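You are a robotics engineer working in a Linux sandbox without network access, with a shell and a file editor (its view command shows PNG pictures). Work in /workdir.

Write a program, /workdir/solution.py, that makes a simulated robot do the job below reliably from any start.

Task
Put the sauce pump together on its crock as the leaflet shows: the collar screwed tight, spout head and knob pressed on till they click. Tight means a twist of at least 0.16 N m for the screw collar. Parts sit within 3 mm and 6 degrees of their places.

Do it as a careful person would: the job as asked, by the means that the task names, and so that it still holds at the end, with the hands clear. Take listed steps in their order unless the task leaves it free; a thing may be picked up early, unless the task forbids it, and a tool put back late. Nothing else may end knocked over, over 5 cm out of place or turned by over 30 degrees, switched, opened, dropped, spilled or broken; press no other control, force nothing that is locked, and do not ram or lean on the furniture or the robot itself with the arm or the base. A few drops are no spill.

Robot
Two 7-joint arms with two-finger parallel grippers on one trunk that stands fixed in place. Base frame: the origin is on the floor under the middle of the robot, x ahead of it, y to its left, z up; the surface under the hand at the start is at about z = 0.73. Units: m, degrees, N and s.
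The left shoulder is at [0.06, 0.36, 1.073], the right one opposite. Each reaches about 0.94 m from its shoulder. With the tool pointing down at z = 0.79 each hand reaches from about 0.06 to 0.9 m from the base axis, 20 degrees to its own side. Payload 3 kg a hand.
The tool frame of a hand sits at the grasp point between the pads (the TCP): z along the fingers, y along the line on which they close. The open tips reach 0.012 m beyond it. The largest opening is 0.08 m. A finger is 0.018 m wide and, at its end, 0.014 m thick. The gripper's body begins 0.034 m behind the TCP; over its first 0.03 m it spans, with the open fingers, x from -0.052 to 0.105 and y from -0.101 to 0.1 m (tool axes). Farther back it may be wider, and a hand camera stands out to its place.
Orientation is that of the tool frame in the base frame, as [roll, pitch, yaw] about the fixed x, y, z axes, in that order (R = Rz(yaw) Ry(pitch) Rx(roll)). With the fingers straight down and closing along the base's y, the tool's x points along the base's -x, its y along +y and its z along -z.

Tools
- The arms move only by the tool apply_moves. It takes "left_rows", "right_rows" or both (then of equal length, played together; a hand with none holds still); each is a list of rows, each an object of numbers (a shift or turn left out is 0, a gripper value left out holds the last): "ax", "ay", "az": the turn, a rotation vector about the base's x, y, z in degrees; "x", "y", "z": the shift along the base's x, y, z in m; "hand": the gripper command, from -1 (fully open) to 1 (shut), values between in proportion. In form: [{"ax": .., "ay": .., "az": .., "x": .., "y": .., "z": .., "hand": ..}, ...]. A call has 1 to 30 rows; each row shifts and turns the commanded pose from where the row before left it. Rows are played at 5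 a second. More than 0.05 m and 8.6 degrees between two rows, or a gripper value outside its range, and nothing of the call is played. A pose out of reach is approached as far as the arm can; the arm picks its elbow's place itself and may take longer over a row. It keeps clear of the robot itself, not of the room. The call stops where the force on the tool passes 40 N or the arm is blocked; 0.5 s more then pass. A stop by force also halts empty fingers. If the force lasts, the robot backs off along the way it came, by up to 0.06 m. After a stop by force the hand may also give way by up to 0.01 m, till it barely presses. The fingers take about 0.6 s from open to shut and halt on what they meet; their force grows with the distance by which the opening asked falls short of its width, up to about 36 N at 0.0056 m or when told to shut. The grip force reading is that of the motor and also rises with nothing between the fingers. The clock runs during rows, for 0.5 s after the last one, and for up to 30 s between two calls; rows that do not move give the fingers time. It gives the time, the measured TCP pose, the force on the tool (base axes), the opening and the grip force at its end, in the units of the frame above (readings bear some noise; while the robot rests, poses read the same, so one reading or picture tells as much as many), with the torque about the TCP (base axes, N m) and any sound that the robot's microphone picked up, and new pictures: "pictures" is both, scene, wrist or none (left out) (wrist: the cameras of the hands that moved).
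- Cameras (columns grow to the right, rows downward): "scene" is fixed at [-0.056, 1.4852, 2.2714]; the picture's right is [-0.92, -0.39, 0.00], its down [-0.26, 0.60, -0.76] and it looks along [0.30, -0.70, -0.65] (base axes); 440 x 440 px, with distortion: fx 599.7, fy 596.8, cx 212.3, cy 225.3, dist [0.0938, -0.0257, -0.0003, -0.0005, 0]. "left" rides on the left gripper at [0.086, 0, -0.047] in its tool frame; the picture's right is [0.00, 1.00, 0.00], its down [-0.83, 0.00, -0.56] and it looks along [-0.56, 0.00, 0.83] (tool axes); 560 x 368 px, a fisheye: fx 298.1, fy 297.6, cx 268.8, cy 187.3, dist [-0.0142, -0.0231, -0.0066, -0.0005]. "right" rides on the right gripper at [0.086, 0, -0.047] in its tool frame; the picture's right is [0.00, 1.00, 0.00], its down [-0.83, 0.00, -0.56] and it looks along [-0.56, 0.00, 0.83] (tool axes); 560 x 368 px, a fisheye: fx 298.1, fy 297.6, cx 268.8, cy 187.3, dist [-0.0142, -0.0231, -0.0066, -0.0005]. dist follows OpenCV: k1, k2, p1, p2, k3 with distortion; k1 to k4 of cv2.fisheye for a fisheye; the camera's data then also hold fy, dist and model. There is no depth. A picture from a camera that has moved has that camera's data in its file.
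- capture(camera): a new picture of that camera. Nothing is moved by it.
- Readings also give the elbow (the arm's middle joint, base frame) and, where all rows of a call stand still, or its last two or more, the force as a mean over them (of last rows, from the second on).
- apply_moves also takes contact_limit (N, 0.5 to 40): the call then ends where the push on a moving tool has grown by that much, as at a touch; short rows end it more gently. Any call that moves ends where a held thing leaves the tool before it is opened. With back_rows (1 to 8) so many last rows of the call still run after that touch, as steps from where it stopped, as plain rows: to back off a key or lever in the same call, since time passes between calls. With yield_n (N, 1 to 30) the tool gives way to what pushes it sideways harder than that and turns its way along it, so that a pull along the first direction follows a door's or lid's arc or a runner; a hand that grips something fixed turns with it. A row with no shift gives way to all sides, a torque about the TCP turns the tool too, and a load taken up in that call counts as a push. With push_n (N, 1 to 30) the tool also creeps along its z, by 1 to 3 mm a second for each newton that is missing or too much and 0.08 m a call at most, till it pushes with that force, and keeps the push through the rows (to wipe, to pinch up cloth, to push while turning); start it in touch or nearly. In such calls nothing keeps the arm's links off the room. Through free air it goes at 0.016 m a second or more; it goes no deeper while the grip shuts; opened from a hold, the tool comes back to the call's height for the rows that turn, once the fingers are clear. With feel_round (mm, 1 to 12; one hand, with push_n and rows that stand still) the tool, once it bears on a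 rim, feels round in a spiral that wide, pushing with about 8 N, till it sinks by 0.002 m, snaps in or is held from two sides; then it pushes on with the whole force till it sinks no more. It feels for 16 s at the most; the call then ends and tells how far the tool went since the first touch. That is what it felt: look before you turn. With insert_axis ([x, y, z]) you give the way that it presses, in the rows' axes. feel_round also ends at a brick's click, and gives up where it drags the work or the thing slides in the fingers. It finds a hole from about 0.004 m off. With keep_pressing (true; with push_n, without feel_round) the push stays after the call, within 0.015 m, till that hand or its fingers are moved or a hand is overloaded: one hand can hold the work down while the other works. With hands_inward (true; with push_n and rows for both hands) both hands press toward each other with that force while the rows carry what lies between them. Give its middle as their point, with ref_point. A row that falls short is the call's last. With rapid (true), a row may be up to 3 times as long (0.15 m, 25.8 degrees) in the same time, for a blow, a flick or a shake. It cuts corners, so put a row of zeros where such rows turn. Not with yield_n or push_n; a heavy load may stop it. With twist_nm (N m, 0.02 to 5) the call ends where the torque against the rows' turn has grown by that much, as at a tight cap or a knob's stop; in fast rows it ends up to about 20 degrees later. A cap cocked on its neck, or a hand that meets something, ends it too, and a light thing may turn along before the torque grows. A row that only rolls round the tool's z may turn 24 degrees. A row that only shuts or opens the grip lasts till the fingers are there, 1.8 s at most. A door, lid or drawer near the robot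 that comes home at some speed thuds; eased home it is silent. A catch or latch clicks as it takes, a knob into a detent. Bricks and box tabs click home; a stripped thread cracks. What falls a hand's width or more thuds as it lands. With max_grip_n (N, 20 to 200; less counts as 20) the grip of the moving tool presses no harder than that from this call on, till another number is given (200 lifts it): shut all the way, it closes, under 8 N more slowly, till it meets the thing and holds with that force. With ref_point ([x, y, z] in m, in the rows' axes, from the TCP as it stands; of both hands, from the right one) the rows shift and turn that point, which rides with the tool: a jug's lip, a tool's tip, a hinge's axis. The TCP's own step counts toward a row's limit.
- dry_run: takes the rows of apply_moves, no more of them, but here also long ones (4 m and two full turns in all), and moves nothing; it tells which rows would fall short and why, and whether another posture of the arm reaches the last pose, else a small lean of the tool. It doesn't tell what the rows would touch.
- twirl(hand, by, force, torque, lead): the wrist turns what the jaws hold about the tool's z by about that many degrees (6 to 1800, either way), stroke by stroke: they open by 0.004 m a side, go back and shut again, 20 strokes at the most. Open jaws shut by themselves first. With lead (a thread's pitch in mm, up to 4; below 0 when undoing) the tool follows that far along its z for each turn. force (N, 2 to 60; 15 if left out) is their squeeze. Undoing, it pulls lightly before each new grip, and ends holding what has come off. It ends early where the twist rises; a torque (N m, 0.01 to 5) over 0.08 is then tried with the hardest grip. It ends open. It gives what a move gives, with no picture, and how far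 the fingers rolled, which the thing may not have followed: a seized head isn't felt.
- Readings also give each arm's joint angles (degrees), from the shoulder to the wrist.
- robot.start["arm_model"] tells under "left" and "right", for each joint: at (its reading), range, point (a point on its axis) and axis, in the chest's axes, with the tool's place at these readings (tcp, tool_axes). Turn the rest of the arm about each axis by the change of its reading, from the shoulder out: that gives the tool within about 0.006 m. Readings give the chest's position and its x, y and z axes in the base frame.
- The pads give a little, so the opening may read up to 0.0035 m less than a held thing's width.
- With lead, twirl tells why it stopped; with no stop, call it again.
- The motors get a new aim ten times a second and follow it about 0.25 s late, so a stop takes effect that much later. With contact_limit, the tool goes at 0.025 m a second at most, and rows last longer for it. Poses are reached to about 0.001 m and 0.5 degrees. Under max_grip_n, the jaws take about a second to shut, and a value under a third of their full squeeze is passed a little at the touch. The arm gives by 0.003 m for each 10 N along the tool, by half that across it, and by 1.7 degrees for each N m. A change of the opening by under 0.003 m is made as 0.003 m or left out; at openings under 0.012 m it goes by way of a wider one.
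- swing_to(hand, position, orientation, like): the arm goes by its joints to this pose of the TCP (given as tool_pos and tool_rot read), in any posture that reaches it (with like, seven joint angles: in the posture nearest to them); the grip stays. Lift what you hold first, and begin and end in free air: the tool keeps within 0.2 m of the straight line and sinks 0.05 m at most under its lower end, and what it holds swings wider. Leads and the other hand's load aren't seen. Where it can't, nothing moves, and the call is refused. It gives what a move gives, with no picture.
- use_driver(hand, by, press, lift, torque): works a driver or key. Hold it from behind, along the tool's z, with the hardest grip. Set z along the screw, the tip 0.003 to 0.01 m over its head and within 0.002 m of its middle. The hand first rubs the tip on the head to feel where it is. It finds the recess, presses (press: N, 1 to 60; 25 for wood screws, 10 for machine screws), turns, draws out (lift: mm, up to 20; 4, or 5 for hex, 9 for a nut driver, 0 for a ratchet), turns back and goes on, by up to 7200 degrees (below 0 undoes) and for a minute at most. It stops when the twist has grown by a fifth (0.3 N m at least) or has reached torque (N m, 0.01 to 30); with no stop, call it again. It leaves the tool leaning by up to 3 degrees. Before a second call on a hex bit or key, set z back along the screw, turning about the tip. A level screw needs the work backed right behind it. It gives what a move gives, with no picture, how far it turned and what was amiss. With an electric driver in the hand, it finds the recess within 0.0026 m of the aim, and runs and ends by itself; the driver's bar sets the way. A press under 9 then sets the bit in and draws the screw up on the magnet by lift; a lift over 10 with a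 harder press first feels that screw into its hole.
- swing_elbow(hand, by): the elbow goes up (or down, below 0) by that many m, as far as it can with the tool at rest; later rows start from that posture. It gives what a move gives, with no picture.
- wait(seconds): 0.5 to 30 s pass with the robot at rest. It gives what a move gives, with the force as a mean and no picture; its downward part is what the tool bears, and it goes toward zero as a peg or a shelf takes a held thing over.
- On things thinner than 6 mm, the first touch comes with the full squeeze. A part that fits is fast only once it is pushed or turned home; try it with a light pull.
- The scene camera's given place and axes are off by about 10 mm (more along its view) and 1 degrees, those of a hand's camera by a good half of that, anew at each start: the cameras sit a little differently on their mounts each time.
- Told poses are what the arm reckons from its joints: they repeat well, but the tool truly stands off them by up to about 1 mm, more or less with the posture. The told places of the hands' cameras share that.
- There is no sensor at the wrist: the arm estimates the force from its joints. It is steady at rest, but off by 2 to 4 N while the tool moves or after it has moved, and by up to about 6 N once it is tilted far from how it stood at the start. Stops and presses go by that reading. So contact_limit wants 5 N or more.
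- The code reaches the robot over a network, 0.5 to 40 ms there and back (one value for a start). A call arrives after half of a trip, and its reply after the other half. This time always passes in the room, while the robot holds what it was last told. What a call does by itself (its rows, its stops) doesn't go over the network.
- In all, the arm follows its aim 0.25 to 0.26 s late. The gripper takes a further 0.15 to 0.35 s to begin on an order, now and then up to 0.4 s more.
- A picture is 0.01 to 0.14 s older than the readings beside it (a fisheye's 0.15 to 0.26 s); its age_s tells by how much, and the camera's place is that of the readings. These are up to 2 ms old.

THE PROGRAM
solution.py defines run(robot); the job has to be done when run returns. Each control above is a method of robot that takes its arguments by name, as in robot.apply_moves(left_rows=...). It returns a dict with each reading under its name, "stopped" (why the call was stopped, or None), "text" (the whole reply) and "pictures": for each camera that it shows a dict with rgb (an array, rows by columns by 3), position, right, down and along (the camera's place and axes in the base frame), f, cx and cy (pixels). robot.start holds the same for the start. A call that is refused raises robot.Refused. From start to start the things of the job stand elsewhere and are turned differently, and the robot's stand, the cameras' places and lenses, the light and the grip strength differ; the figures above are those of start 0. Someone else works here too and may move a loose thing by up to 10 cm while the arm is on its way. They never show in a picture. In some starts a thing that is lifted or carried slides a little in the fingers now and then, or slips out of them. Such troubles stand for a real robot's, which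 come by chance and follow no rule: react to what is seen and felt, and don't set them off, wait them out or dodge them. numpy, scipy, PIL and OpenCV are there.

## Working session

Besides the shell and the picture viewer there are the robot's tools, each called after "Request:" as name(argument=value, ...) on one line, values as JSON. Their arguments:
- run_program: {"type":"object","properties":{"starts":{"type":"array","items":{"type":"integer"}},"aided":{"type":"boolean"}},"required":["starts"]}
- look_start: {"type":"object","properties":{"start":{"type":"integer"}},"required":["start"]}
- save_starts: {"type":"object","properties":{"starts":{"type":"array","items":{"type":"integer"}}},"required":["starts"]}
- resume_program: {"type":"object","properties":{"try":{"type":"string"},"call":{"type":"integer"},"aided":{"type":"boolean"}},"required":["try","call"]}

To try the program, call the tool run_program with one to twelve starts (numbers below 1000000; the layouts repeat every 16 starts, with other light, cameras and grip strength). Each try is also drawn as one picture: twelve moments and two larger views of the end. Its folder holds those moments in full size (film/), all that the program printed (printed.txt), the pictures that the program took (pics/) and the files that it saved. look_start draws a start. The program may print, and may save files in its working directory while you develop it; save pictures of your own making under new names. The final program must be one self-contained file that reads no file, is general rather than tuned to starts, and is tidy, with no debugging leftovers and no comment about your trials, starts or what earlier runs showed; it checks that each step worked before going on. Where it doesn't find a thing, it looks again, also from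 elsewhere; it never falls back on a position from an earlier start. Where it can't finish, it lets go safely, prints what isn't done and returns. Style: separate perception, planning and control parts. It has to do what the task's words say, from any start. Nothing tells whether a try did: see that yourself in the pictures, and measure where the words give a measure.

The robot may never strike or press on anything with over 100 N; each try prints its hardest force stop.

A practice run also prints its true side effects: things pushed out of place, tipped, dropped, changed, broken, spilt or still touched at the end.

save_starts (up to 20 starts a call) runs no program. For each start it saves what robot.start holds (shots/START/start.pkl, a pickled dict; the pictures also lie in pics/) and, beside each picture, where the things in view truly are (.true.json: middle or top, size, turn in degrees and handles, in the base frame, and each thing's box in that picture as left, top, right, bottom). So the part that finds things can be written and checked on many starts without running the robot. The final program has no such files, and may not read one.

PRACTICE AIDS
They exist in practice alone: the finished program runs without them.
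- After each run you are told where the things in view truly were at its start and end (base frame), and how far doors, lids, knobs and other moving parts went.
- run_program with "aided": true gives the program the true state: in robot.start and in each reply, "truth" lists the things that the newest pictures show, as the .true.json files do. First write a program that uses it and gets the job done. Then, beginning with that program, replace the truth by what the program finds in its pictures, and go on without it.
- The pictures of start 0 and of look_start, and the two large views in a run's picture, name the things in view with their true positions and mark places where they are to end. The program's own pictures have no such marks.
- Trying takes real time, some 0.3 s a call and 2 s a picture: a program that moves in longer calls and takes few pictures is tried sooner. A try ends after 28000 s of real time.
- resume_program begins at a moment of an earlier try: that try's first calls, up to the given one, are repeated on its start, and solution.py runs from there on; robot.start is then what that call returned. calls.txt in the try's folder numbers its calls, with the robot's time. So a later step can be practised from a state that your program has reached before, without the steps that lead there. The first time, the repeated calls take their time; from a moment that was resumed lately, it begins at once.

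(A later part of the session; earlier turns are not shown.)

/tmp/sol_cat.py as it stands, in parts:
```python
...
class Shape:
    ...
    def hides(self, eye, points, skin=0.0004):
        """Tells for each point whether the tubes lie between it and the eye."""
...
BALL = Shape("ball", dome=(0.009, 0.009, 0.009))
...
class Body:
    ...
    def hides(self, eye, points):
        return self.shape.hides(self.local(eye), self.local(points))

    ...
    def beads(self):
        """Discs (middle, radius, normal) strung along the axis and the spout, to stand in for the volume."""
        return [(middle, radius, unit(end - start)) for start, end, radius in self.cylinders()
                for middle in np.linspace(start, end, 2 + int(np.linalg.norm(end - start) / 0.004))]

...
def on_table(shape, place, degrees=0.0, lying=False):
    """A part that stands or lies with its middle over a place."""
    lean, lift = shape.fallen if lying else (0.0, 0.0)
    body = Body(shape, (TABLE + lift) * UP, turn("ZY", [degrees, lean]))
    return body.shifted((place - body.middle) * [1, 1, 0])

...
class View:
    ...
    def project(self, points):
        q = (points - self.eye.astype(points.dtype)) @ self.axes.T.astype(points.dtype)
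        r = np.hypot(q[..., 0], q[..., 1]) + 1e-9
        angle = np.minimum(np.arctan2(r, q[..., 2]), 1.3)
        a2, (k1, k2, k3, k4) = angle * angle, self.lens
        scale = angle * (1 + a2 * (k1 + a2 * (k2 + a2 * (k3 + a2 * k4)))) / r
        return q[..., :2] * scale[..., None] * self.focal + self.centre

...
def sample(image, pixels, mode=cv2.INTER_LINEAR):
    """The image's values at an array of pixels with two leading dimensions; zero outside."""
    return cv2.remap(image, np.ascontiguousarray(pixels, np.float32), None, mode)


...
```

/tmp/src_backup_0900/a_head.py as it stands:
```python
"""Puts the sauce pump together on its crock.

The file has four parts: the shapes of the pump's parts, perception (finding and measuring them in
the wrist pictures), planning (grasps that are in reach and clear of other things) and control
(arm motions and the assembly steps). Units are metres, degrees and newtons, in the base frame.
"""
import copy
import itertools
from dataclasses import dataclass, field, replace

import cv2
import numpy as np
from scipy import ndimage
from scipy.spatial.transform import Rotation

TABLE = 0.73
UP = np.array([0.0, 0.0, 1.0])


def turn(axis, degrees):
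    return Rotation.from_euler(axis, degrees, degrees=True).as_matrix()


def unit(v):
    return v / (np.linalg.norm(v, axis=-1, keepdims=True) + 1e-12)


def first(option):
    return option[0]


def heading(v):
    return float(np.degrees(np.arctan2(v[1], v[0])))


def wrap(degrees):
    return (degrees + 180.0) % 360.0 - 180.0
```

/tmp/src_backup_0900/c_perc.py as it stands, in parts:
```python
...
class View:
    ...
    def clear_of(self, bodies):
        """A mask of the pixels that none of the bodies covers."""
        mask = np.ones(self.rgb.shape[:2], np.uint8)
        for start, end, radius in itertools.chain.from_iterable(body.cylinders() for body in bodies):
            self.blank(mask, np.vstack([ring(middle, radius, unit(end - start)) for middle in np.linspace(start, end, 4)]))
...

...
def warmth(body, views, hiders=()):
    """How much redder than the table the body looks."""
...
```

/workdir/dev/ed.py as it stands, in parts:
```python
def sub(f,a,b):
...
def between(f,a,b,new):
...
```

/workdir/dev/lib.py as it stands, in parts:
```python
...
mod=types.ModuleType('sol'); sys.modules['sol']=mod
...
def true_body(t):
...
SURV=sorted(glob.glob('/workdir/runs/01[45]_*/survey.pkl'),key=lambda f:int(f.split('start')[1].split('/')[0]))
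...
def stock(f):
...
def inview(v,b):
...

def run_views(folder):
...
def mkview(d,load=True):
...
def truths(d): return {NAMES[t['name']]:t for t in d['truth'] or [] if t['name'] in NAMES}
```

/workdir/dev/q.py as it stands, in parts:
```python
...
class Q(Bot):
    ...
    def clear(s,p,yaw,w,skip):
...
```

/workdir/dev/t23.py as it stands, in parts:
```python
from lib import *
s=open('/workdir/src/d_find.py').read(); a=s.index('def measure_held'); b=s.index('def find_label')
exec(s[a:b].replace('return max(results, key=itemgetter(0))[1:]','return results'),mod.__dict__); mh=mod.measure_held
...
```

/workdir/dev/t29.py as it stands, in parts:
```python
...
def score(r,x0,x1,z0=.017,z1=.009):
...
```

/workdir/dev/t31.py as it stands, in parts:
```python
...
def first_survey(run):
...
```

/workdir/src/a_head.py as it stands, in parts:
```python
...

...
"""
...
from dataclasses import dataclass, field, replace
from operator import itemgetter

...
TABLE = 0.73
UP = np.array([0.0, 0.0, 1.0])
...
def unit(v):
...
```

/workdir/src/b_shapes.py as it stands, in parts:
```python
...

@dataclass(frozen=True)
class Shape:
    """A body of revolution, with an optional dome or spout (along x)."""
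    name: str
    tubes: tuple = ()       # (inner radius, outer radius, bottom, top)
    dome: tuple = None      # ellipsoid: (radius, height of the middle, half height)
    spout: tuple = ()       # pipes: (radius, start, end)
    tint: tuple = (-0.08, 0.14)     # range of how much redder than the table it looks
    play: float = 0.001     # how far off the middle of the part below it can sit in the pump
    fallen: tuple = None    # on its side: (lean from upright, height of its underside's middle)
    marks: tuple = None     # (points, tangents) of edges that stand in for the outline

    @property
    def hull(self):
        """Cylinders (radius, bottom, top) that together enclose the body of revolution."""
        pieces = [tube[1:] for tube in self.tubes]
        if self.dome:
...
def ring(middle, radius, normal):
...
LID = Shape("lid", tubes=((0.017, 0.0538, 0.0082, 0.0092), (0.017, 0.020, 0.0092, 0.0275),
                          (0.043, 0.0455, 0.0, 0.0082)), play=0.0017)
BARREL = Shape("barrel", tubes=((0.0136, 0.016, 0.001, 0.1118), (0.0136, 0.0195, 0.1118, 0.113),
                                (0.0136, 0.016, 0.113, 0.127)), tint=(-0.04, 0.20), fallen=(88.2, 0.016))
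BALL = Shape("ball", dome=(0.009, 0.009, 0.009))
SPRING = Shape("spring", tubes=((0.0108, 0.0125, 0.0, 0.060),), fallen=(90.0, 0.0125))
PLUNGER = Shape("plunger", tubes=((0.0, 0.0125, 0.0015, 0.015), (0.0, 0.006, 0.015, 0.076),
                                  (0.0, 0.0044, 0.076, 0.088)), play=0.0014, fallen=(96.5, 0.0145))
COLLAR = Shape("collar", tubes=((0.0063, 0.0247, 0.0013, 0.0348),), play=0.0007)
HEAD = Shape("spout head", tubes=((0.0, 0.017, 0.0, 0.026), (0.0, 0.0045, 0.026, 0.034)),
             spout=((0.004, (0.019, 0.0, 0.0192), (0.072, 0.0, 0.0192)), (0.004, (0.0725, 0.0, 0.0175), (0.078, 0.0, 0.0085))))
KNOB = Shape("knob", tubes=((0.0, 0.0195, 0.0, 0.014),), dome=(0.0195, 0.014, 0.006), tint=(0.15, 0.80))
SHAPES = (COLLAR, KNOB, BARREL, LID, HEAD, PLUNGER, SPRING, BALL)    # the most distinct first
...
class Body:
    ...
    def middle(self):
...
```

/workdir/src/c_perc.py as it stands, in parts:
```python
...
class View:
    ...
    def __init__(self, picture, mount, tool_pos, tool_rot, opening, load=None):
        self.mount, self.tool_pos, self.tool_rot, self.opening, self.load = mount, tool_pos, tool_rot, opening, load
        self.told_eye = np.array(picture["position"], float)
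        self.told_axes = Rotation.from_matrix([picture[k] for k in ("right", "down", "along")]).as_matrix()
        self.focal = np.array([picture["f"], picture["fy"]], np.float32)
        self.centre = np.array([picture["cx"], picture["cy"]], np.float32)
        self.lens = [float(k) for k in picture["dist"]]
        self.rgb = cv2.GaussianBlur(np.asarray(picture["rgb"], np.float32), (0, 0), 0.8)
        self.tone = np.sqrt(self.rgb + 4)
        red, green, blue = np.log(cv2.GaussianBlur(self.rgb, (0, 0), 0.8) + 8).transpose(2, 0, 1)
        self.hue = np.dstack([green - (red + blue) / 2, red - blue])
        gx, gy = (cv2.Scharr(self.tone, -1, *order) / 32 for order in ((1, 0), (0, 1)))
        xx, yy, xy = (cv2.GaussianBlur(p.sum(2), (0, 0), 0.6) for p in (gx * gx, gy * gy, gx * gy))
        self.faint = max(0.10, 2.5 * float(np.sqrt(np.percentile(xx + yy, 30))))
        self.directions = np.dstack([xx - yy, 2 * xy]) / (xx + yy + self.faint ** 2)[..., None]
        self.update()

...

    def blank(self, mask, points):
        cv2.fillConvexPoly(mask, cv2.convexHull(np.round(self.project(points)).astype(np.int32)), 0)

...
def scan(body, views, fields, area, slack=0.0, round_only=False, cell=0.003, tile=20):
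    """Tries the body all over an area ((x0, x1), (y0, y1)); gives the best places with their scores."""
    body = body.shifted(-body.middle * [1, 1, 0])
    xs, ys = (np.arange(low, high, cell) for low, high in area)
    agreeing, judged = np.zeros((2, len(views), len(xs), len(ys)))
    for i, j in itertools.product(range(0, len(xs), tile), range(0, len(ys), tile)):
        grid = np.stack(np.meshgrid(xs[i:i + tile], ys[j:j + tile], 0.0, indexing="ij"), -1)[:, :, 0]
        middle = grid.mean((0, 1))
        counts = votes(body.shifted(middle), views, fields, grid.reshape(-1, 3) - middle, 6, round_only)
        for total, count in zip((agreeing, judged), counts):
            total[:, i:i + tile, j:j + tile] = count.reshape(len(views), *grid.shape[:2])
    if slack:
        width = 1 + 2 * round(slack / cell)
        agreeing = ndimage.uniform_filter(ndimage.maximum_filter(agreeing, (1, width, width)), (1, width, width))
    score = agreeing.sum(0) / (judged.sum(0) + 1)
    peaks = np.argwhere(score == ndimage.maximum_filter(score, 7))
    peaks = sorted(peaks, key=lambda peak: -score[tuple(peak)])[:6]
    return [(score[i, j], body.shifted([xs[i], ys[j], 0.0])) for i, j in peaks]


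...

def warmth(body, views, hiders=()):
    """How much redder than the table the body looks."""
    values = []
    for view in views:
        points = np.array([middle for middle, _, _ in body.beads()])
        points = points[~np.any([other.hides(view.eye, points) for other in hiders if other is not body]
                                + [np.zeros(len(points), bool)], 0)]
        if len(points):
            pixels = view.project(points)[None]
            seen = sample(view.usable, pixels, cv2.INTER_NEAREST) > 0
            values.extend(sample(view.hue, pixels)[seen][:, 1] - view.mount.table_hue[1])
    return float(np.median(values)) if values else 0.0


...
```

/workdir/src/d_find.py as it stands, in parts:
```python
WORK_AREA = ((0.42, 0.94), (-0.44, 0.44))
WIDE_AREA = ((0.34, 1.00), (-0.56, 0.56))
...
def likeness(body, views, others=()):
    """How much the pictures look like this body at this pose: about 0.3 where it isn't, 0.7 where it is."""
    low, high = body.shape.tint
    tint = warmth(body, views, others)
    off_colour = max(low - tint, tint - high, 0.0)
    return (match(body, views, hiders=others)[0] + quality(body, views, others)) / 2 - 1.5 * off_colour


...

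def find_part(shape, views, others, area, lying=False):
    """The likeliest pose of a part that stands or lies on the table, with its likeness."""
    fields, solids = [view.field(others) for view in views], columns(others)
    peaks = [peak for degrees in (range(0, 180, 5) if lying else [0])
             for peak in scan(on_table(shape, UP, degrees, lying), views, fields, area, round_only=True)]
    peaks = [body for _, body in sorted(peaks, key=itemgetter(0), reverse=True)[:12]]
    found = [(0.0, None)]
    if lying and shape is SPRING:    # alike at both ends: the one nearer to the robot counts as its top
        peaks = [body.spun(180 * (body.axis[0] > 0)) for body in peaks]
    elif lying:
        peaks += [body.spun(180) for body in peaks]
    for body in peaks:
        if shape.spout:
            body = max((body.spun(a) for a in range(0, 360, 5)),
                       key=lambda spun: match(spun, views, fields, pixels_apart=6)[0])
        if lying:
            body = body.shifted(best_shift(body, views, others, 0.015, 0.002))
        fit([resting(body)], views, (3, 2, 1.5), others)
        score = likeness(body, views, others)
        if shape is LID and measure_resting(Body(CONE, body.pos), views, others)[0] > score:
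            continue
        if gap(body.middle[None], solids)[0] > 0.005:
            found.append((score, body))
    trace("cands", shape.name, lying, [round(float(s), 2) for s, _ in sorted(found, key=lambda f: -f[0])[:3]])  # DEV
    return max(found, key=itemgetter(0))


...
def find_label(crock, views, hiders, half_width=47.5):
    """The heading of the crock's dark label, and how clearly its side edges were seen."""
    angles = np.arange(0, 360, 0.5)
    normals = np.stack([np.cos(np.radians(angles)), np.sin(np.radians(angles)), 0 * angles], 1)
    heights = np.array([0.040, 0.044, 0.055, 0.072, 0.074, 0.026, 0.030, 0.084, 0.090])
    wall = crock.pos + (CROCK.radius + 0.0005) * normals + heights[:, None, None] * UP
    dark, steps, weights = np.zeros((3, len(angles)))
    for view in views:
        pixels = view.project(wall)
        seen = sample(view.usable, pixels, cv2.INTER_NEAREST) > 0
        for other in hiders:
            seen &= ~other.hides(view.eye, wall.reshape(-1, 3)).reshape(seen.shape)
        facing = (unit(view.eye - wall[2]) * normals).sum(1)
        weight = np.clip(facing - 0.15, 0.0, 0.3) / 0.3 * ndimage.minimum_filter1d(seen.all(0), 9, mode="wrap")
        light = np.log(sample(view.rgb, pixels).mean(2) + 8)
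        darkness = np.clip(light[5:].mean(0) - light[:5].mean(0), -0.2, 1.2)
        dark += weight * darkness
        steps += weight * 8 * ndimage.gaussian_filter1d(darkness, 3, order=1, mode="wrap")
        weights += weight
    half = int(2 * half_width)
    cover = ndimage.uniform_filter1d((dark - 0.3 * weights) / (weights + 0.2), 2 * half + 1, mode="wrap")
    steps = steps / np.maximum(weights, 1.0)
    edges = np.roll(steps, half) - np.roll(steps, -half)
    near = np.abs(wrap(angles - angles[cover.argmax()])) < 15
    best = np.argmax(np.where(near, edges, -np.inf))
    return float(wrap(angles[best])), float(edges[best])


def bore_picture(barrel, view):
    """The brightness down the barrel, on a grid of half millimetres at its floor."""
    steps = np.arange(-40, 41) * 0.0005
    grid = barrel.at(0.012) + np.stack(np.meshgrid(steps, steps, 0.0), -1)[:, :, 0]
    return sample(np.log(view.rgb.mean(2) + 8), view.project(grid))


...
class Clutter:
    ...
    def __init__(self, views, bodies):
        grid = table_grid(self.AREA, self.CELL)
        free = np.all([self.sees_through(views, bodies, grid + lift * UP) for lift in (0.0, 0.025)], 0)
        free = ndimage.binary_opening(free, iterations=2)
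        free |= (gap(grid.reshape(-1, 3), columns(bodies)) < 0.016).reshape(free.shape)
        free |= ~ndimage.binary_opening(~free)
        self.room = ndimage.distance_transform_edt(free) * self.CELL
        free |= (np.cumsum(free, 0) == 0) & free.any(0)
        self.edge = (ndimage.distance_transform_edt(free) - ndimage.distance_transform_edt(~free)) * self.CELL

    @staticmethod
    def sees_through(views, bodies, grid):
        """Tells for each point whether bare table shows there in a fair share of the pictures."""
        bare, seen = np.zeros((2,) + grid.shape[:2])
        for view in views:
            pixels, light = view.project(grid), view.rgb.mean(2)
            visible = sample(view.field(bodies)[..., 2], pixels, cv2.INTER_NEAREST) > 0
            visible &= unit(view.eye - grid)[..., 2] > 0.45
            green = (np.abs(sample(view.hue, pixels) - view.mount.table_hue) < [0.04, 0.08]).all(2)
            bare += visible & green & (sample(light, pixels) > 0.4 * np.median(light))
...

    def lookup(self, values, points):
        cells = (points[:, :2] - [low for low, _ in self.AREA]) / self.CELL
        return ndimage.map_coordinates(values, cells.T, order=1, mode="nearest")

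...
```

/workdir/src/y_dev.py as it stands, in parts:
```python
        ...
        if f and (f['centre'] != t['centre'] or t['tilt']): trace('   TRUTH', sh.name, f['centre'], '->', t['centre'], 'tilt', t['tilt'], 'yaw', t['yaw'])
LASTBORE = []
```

View /workdir/view/a.png

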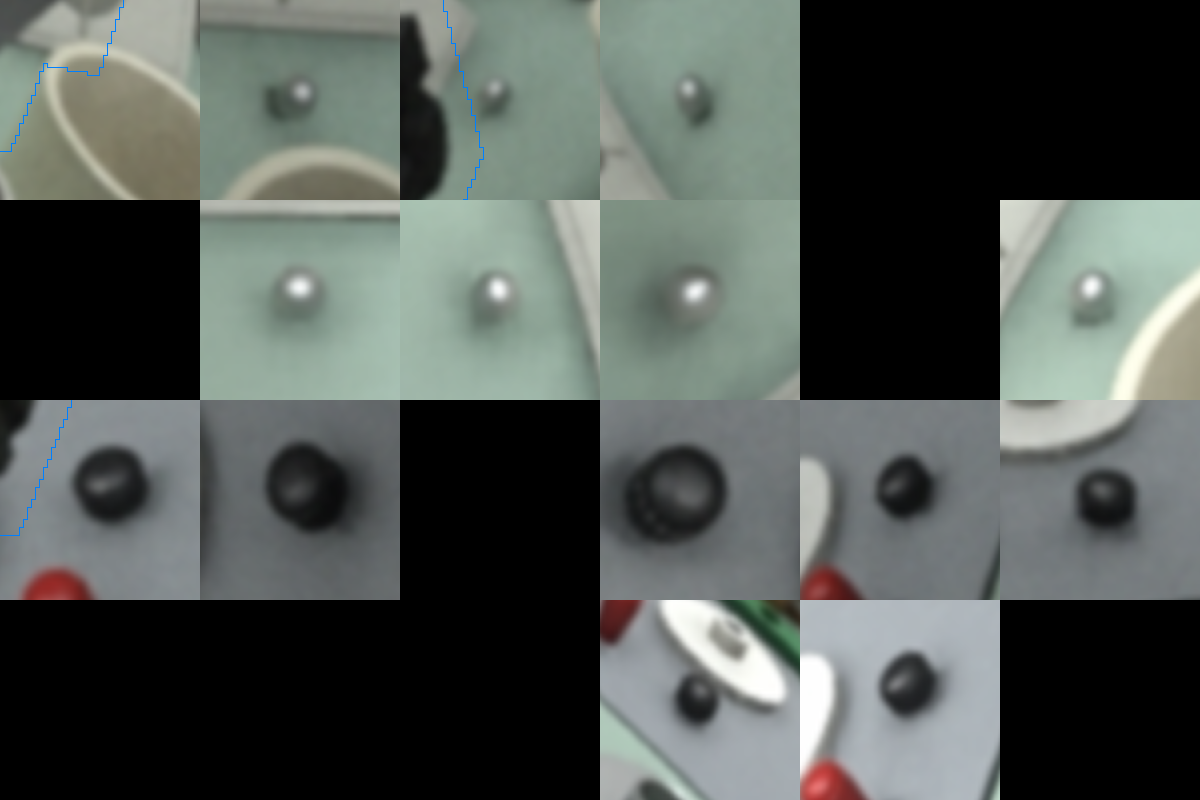

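```bash
cd /workdir/dev; cat > t32.py <<'EOF'
from t31 import *
def table_light(v):
    green=(np.abs(v.hue-v.mount.table_hue)<[0.04,0.08]).all(2)&(v.usable>0)
    return np.median(v.rgb.mean(2)[green]) if green.sum()>500 else np.nan
def shade(b,views,hiders):
    vals=[]
    for v in views:
        p=np.array([m for m,_,_ in b.beads()]); p=p[~np.any([o.hides(v.eye,p) for o in hiders if o is not b]+[np.zeros(len(p),bool)],0)]
        if len(p):
            px=v.project(p)[None]; seen=sample(v.usable,px,cv2.INTER_NEAREST)>0
            vals.extend(np.log((sample(v.rgb,px)[seen].mean(1)+8)/(table_light(v)+8)))
    return np.nanmedian(vals) if vals else np.nan
if __name__=='__main__':
  R={}; C={}
  for f in SURV:
    V,M,T,B,d=stock(f)
    for n,b in B.items(): R.setdefault(n,[]).append(shade(b,V,list(B.values())))
  for run in ('022_start36','022_start37','022_start46','022_start32','021_start1','021_start2','018_start0','018_start6'):
    for d in run_views(run)[12:]:
        v=mkview(d); B=[true_body(t) for t in truths(d).values() if not t['tilt']]
        for b in B:
            if np.linalg.norm(v.eye-b.middle)<0.25 and inview(v,b) and not (d['held'] and d['held'][0]==b.shape.name):
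                s=shade(b,[v],B)
                if np.isfinite(s): C.setdefault(b.shape.name+(' up' if b.pos[2]>.735 else ''),[]).append(s)
  for D in (R,C):
    for n,x in sorted(D.items()): print(n,len(x),np.percentile(x,[0,5,50,95,100]).round(2))
    print()
  V,T,D=first_survey('022_start32'); print('nut',shade(on_table(BALL,np.array([.7155,.377,0])),V,[]))
EOF
time python t32.py
```

```text
ball 15 [-0.05 -0.04  0.04  0.11  0.12]
barrel 15 [-0.41 -0.4  -0.21 -0.14 -0.12]
collar 15 [-1.35 -1.32 -1.22 -1.07 -1.05]
crock 15 [-0.36 -0.3  -0.18 -0.09 -0.09]
knob 15 [-0.72 -0.67 -0.58 -0.48 -0.47]
lid 15 [-0.58 -0.58 -0.5  -0.43 -0.4 ]
plunger 15 [-0.4  -0.39 -0.3  -0.25 -0.24]
spout head 15 [0.11 0.12 0.19 0.26 0.28]
spring 15 [-0.24 -0.23 -0.16 -0.11 -0.05]

ball 17 [-0.42 -0.38  0.08  0.19  0.27]
barrel 19 [-0.42 -0.41 -0.18 -0.05 -0.  ]
barrel up 85 [-2.18 -1.13 -0.59 -0.21 -0.11]
collar 24 [-2.06 -1.5  -1.2  -0.33 -0.31]
crock 50 [-2.24 -1.22 -0.47 -0.1   0.09]
knob 24 [-1.02 -0.99 -0.71 -0.28 -0.25]
knob up 12 [-1.35 -1.34 -1.23 -0.81 -0.63]
lid 18 [-0.67 -0.66 -0.51 -0.41 -0.4 ]
lid up 76 [-2.31 -1.63 -0.92 -0.3  -0.  ]
plunger 51 [-0.64 -0.56 -0.37 -0.16  0.  ]
plunger up 175 [-1.88 -1.61 -0.63 -0.27 -0.08]
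spout head 42 [-0.24 -0.14  0.15  0.38  0.44]
spout head up 42 [-0.3  -0.14  0.03  0.24  0.37]
spring 31 [-0.72 -0.6  -0.24  0.    0.  ]
spring up 7 [-1.03 -1.01 -0.55 -0.3  -0.27]

nut -1.0119742
real	0m33.679s
user	0m33.239s
sys	0m0.296s
```

```bash
cd /workdir/dev; python - <<'EOF'
from ed import *
between('c_perc.py','def warmth(','@dataclass\nclass Unknown','''def colouring(body, views, hiders=()):
    """How much redder and how much lighter than the table the body looks."""
    values = []
    for view in views:
        points = np.array([middle for middle, _, _ in body.beads()])
        points = points[~np.any([other.hides(view.eye, points) for other in hiders if other is not body]
                                + [np.zeros(len(points), bool)], 0)]
        if len(points):
            pixels = view.project(points)[None]
            seen = sample(view.usable, pixels, cv2.INTER_NEAREST) > 0
            redder = sample(view.hue, pixels)[seen][:, 1] - view.mount.table_hue[1]
            values.extend(zip(redder, sample(view.light, pixels)[seen] - view.table_light))
    return np.median(values, 0) if values else np.zeros(2)


''')
sub('c_perc.py','''        self.tone = np.sqrt(self.rgb + 4)
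''','''        self.tone, self.light = np.sqrt(self.rgb + 4), np.log(self.rgb.mean(2) + 8)
''')
sub('c_perc.py','''    def blank(self, mask, points):''','''    @cached_property
    def green(self):
        """A mask of the pixels that have the table's colour."""
        alike = (np.abs(self.hue - self.mount.table_hue) < [0.04, 0.08]).all(2)
        return (alike & (self.light > np.median(self.light) - 0.8)).astype(np.uint8)

    @cached_property
    def table_light(self):
        return np.median(self.light[self.green > 0] if self.green.any() else self.light)

    def blank(self, mask, points):''')
sub('a_head.py','from operator import','from functools import cached_property\nfrom operator import')
sub('b_shapes.py','''    play: float = 0.001 ''','''    shade: float = 0.0      # how much lighter than the table it looks from afar, as a logarithm
    play: float = 0.001 ''')
sub('b_shapes.py','(0.043, 0.0455, 0.0, 0.0082)), play','(0.043, 0.0455, 0.0, 0.0082)), shade=-0.5, play')
sub('b_shapes.py','tint=(-0.04, 0.20), fallen','tint=(-0.04, 0.20), shade=-0.25, fallen')
sub('b_shapes.py','0.0, 0.060),), fallen','0.0, 0.060),), shade=-0.15, fallen')
sub('b_shapes.py','0.076, 0.088)), play','0.076, 0.088)), shade=-0.3, play')
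sub('b_shapes.py','0.0013, 0.0348),), play','0.0013, 0.0348),), shade=-1.2, play')
sub('b_shapes.py','(0.0, 0.0045, 0.026, 0.034)),\n','(0.0, 0.0045, 0.026, 0.034)), shade=0.2,\n')
sub('b_shapes.py','tint=(0.15, 0.80))','tint=(0.15, 0.80), shade=-0.6)')
sub('d_find.py','    tint = warmth(body, views, others)\n','    tint = colouring(body, views, others)[0]\n')
sub('d_find.py','''def find_part(shape''','''def bare_table(views, bodies, grid):
    """Tells for each point of a grid whether bare table shows there in a fair share of the pictures."""
    bare, seen = np.zeros((2,) + grid.shape[:2])
    for view in views:
        pixels = view.project(grid)
        visible = sample(view.usable * view.clear_of(bodies), pixels, cv2.INTER_NEAREST) > 0
        visible &= unit(view.eye - grid)[..., 2] > 0.45
        bare += visible & (sample(view.green, pixels, cv2.INTER_NEAREST) > 0)
        seen += visible
    return bare >= np.maximum(1, 0.4 * seen)


def oddness(body, views, others):
    """What speaks against a find apart from its edges and tint: a wrong shade, or no bare table round it."""
    around = ring(body.middle * [1, 1, 0] + TABLE * UP, body.shape.radius + 0.012, UP)
    bare = bare_table(views, others + [body], around[None]).mean()
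    off_shade = abs(colouring(body, views, others)[1] - body.shape.shade)
    ODD.append((round(bare, 2), round(off_shade, 2)))  # DEV
    return max(off_shade - 0.3, 0.0) + max(0.25 - bare, 0.0)


def find_part(shape''')
sub('d_find.py','reverse=True)[:12]]','reverse=True)[:16]]')
sub('c_perc.py','-score[tuple(peak)])[:6]','-score[tuple(peak)])[:16]')
sub('d_find.py','found.append((score, body))','found.append((score - oddness(body, views, others), body))\n            ODD[-1] += (round(score, 2), round(found[-1][0], 2), body.middle[:2].round(2))  # DEV')
between('d_find.py','    @staticmethod\n    def sees_through','    def lookup(','')
sub('d_find.py','self.sees_through(views','bare_table(views')
sub('d_find.py','sample(np.log(view.rgb.mean(2) + 8), view.project(grid))','sample(view.light, view.project(grid))')
sub('d_find.py','light = np.log(sample(view.rgb, pixels).mean(2) + 8)','light = sample(view.light, pixels)')
sub('y_dev.py','LASTBORE = []','LASTBORE, ODD = [], []')
EOF
cat > t33.py <<'EOF'
from t31 import *
mod.trace=lambda *a:None
runs=['022_start32','022_start36','022_start37','022_start46','021_start1','021_start2']
def cases():
    for r in runs:
        V,T,D=first_survey(r); yield r[4:],V,[true_body(t) for t in T.values()]
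    for f in SURV[3::3]:
        V,M,T,B,d=stock(f); yield f.split('/')[-2][4:],V,list(B.values())
for k,(name,V,B) in enumerate(cases()):
    if k%2!=int(sys.argv[1]): continue
    for sh in SHAPES:
        t0=time.time(); true=[b for b in B if b.shape is sh][0]; ODD.clear()
        sc,b=find_part(sh,V,[b for b in B if b.shape is not sh],WORK_AREA); me=[o for o in ODD if np.hypot(*(o[4]-true.pos[:2]))<.012]; ok=b is not None and np.linalg.norm(b.pos-true.pos)<.004
        t1=time.time()-t0; ODD.clear(); sc2,b2=find_part(sh,V,B,WIDE_AREA); top=sorted(ODD,key=lambda o:-o[3])[:1]; raw=max([o[2] for o in ODD],default=0)
        print(name,sh.name[:6],'OK ' if ok else 'BAD',f'{sc:.2f}',[float(x) for x in me[0][:2]] if me else None,f'| false {sc2:.2f} raw {raw:.2f}',[[float(x) for x in o[:2]]+[o[4].tolist()] for o in top],f'{t1:.0f}s',flush=True)
EOF
(timeout 570 python t33.py 0 > /tmp/a0.txt 2>&1 & timeout 570 python t33.py 1 > /tmp/a1.txt 2>&1; wait); cat /tmp/a0.txt /tmp/a1.txt | sort -k2,2 -s
```

```text
start32 ball OK  0.56 [1.0, 0.009999999776482582] | false 0.00 raw 0.39 [[0.0, 0.2800000011920929, [0.6, -0.11]]] 2s
start37 ball OK  0.64 [1.0, 0.05999999865889549] | false 0.00 raw 0.50 [[0.0, 0.3100000023841858, [0.55, -0.16]]] 3s
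start1 ball OK  0.65 [1.0, 0.07000000029802322] | false 0.00 raw 0.43 [[0.0, 0.20999999344348907, [0.6, -0.06]]] 3s
start3 ball OK  0.68 [1.0, 0.0] | false 0.00 raw 0.40 [[0.0, 0.2199999988079071, [0.55, -0.16]]] 3s
start9 ball OK  0.62 [1.0, 0.07000000029802322] | false 0.00 raw 0.52 [[0.0, 0.2800000011920929, [0.55, -0.16]]] 2s
start36 ball OK  0.66 [1.0, 0.03999999910593033] | false 0.00 raw 0.43 [[0.06, 0.7200000286102295, [0.6, 0.5]]] 2s
start46 ball OK  0.68 [1.0, 0.009999999776482582] | false 0.00 raw 0.42 [[0.0, 0.1899999976158142, [0.6, -0.01]]] 2s
start2 ball OK  0.66 [1.0, 0.07999999821186066] | false 0.02 raw 0.49 [[0.91, 0.6299999952316284, [0.59, -0.47]]] 3s
start6 ball OK  0.68 [1.0, 0.029999999329447746] | false 0.00 raw 0.41 [[0.0, 0.23000000417232513, [0.55, -0.01]]] 2s
start12 ball OK  0.61 [1.0, 0.10000000149011612] | false 0.00 raw 0.41 [[0.0, 0.23000000417232513, [0.55, -0.01]]] 2s
start32 barrel OK  0.69 [1.0, 0.009999999776482582] | false 0.19 raw 0.25 [[0.98, 0.17000000178813934, [0.59, -0.48]]] 7s
start37 barrel OK  0.70 [1.0, 0.07000000029802322] | false 0.18 raw 0.33 [[0.69, 0.25, [0.51, -0.43]]] 7s
start1 barrel OK  0.66 [1.0, 0.09000000357627869] | false 0.21 raw 0.21 [[0.49, 0.15000000596046448, [0.96, 0.27]]] 7s
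start3 barrel OK  0.71 [1.0, 0.14000000059604645] | false 0.18 raw 0.33 [[0.71, 0.33000001311302185, [0.6, -0.55]]] 7s
start9 barrel OK  0.63 [1.0, 0.019999999552965164] | false 0.19 raw 0.32 [[0.67, 0.3400000035762787, [0.59, -0.55]]] 7s
start36 barrel OK  0.63 [1.0, 0.019999999552965164] | false 0.20 raw 0.22 [[1.0, 0.30000001192092896, [0.54, -0.42]]] 7s
start46 barrel OK  0.71 [1.0, 0.17000000178813934] | false 0.22 raw 0.24 [[0.61, 0.20000000298023224, [0.84, -0.55]]] 7s
start2 barrel OK  0.59 [1.0, 0.11999999731779099] | false 0.19 raw 0.27 [[0.51, 0.12999999523162842, [0.96, 0.25]]] 7s
start6 barrel OK  0.66 [1.0, 0.07000000029802322] | false 0.26 raw 0.28 [[0.22, 0.0, [0.87, -0.56]]] 7s
start12 barrel OK  0.65 [1.0, 0.07000000029802322] | false 0.24 raw 0.25 [[0.76, 0.1599999964237213, [0.79, -0.55]]] 7s
start32 collar OK  0.82 [1.0, 0.029999999329447746] | false 0.12 raw 0.39 [[0.96, 0.49000000953674316, [0.59, -0.48]]] 4s
start37 collar OK  0.84 [1.0, 0.009999999776482582] | false 0.21 raw 0.40 [[0.91, 0.3700000047683716, [0.54, -0.53]]] 4s
start1 collar OK  0.80 [1.0, 0.05999999865889549] | false 0.13 raw 0.33 [[0.95, 0.41999998688697815, [0.59, -0.51]]] 5s
start3 collar OK  0.82 [1.0, 0.019999999552965164] | false 0.28 raw 0.40 [[0.91, 0.18000000715255737, [0.54, -0.52]]] 4s
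start9 collar OK  0.81 [1.0, 0.03999999910593033] | false 0.00 raw 0.39 [[0.21, 1.0199999809265137, [0.56, -0.38]]] 5s
start36 collar OK  0.79 [1.0, 0.019999999552965164] | false 0.00 raw 0.38 [[0.95, 0.5600000023841858, [0.59, -0.51]]] 4s
start46 collar OK  0.82 [1.0, 0.07999999821186066] | false 0.28 raw 0.37 [[0.96, 0.3100000023841858, [0.59, -0.46]]] 4s
start2 collar OK  0.80 [1.0, 0.05999999865889549] | false 0.11 raw 0.35 [[0.91, 0.4300000071525574, [0.59, -0.56]]] 4s
start6 collar OK  0.83 [1.0, 0.05000000074505806] | false 0.00 raw 0.41 [[1.0, 0.7200000286102295, [0.54, -0.37]]] 4s
start12 collar OK  0.81 [1.0, 0.11999999731779099] | false 0.00 raw 0.40 [[0.96, 0.6000000238418579, [0.54, -0.45]]] 5s
start32 knob OK  0.83 [1.0, 0.09000000357627869] | false 0.42 raw 0.42 [[1.0, 0.09000000357627869, [0.59, -0.48]]] 3s
start37 knob OK  0.85 [1.0, 0.019999999552965164] | false 0.40 raw 0.40 [[0.94, 0.15000000596046448, [0.54, -0.53]]] 3s
start1 knob OK  0.84 [1.0, 0.14000000059604645] | false 0.49 raw 0.49 [[1.0, 0.20000000298023224, [0.59, -0.43]]] 3s
start3 knob OK  0.85 [1.0, 0.029999999329447746] | false 0.34 raw 0.38 [[0.94, 0.3400000035762787, [0.54, -0.53]]] 3s
start9 knob OK  0.80 [1.0, 0.029999999329447746] | false 0.43 raw 0.43 [[0.94, 0.20000000298023224, [0.54, -0.53]]] 3s
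start36 knob OK  0.80 [0.98, 0.07000000029802322] | false 0.52 raw 0.52 [[1.0, 0.1599999964237213, [0.59, -0.43]]] 3s
start46 knob OK  0.84 [1.0, 0.05999999865889549] | false 0.46 raw 0.46 [[1.0, 0.25, [0.59, -0.38]]] 3s
start2 knob OK  0.80 [1.0, 0.12999999523162842] | false 0.49 raw 0.49 [[0.98, 0.05000000074505806, [0.59, -0.48]]] 3s
start6 knob OK  0.85 [1.0, 0.05999999865889549] | false 0.48 raw 0.48 [[1.0, 0.2199999988079071, [0.54, -0.38]]] 3s
start12 knob OK  0.81 [1.0, 0.009999999776482582] | false 0.47 raw 0.47 [[1.0, 0.25, [0.54, -0.38]]] 3s
start32 lid OK  0.76 [1.0, 0.029999999329447746] | false 0.33 raw 0.67 [[0.14, 0.28999999165534973, [0.78, -0.33]]] 11s
start37 lid OK  0.80 [1.0, 0.11999999731779099] | false 0.29 raw 0.66 [[0.0, 0.41999998688697815, [0.65, 0.43]]] 12s
start1 lid OK  0.80 [0.84, 0.009999999776482582] | false 0.33 raw 0.67 [[0.0, 0.38999998569488525, [0.7, 0.53]]] 11s
start3 lid OK  0.76 [0.75, 0.019999999552965164] | false 0.36 raw 0.64 [[0.22, 0.3499999940395355, [0.73, -0.38]]] 11s
start9 lid OK  0.79 [1.0, 0.05999999865889549] | false 0.29 raw 0.66 [[0.0, 0.41999998688697815, [0.65, 0.43]]] 12s
start36 lid OK  0.80 [1.0, 0.03999999910593033] | false 0.34 raw 0.67 [[0.17, 0.2800000011920929, [0.78, -0.28]]] 11s
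start46 lid OK  0.78 [1.0, 0.029999999329447746] | false 0.30 raw 0.43 [[0.14, 0.25, [0.78, -0.23]]] 12s
start2 lid OK  0.76 [1.0, 0.019999999552965164] | false 0.35 raw 0.65 [[0.33, 0.36000001430511475, [0.78, -0.33]]] 11s
start6 lid OK  0.78 [1.0, 0.03999999910593033] | false 0.22 raw 0.41 [[0.24, 0.07999999821186066, [0.67, 0.45]]] 11s
start12 lid OK  0.80 [1.0, 0.029999999329447746] | false 0.15 raw 0.40 [[0.03, 0.3400000035762787, [0.73, -0.23]]] 12s
start32 plunge OK  0.66 [1.0, 0.07999999821186066] | false 0.24 raw 0.29 [[0.42, 0.18000000715255737, [0.93, -0.32]]] 5s
start37 plunge OK  0.67 [1.0, 0.019999999552965164] | false 0.23 raw 0.34 [[0.66, 0.05000000074505806, [0.86, -0.36]]] 5s
start1 plunge OK  0.67 [1.0, 0.07000000029802322] | false 0.22 raw 0.33 [[0.45, 0.30000001192092896, [0.93, -0.27]]] 5s
start3 plunge OK  0.72 [1.0, 0.0] | false 0.20 raw 0.32 [[0.34, 0.3100000023841858, [0.88, -0.37]]] 5s
start9 plunge OK  0.62 [1.0, 0.029999999329447746] | false 0.24 raw 0.31 [[0.55, 0.03999999910593033, [0.87, -0.36]]] 5s
start36 plunge OK  0.63 [1.0, 0.019999999552965164] | false 0.22 raw 0.30 [[1.0, 0.25999999046325684, [0.55, 0.21]]] 5s
start46 plunge OK  0.68 [1.0, 0.009999999776482582] | false 0.23 raw 0.33 [[0.55, 0.23999999463558197, [0.83, -0.55]]] 5s
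start2 plunge OK  0.56 [1.0, 0.019999999552965164] | false 0.20 raw 0.31 [[0.74, 0.30000001192092896, [0.91, -0.3]]] 5s
start6 plunge OK  0.63 [1.0, 0.019999999552965164] | false 0.12 raw 0.31 [[0.58, 0.3799999952316284, [0.86, 0.34]]] 5s
start12 plunge OK  0.65 [1.0, 0.009999999776482582] | false 0.23 raw 0.33 [[0.29, 0.10999999940395355, [0.86, -0.55]]] 5s
start32 spout  OK  0.68 [1.0, 0.029999999329447746] | false 0.14 raw 0.32 [[0.53, 0.28999999165534973, [0.75, 0.18]]] 11s
start37 spout  OK  0.70 [1.0, 0.05000000074505806] | false 0.16 raw 0.31 [[0.49, 0.30000001192092896, [0.7, 0.14]]] 11s
start1 spout  OK  0.67 [1.0, 0.019999999552965164] | false 0.19 raw 0.32 [[0.96, 0.4099999964237213, [0.59, -0.42]]] 13s
start3 spout  OK  0.64 [1.0, 0.019999999552965164] | false 0.00 raw 0.32 [[0.44, 0.4300000071525574, [0.68, 0.19]]] 12s
start9 spout  OK  0.68 [1.0, 0.019999999552965164] | false 0.09 raw 0.31 [[0.07, 0.3100000023841858, [0.87, -0.55]]] 12s
start36 spout  OK  0.64 [1.0, 0.019999999552965164] | false 0.23 raw 0.32 [[0.84, 0.3199999928474426, [0.59, -0.51]]] 11s
start46 spout  OK  0.70 [1.0, 0.03999999910593033] | false 0.20 raw 0.31 [[0.96, 0.4099999964237213, [0.59, -0.45]]] 11s
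start2 spout  OK  0.65 [1.0, 0.019999999552965164] | false 0.14 raw 0.30 [[0.89, 0.41999998688697815, [0.59, -0.55]]] 13s
start6 spout  OK  0.68 [1.0, 0.07000000029802322] | false 0.30 raw 0.34 [[0.89, 0.33000001311302185, [0.54, -0.45]]] 12s
start12 spout  OK  0.66 [1.0, 0.029999999329447746] | false 0.22 raw 0.33 [[0.93, 0.3700000047683716, [0.54, -0.45]]] 12s
start32 spring OK  0.58 [1.0, 0.11999999731779099] | false 0.24 raw 0.24 [[0.34, 0.1599999964237213, [0.92, 0.11]]] 4s
start37 spring OK  0.55 [1.0, 0.009999999776482582] | false 0.25 raw 0.33 [[0.34, 0.12999999523162842, [0.87, 0.09]]] 4s
start1 spring OK  0.53 [1.0, 0.07999999821186066] | false 0.24 raw 0.25 [[0.26, 0.05000000074505806, [0.91, -0.08]]] 4s
start3 spring OK  0.57 [1.0, 0.029999999329447746] | false 0.25 raw 0.30 [[0.34, 0.11999999731779099, [0.87, 0.11]]] 4s
start9 spring OK  0.53 [1.0, 0.07999999821186066] | false 0.24 raw 0.29 [[0.32, 0.12999999523162842, [0.86, 0.12]]] 4s
start36 spring OK  0.56 [1.0, 0.029999999329447746] | false 0.23 raw 0.27 [[0.26, 0.07000000029802322, [0.9, -0.12]]] 4s
start46 spring OK  0.57 [1.0, 0.019999999552965164] | false 0.25 raw 0.28 [[0.26, 0.019999999552965164, [0.91, 0.01]]] 4s
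start2 spring OK  0.57 [1.0, 0.0] | false 0.22 raw 0.25 [[0.37, 0.11999999731779099, [0.92, 0.17]]] 4s
start6 spring OK  0.56 [1.0, 0.0] | false 0.24 raw 0.30 [[0.24, 0.019999999552965164, [0.87, 0.01]]] 4s
start12 spring OK  0.57 [1.0, 0.09000000357627869] | false 0.25 raw 0.29 [[0.24, 0.0, [0.87, 0.01]]] 4s
```

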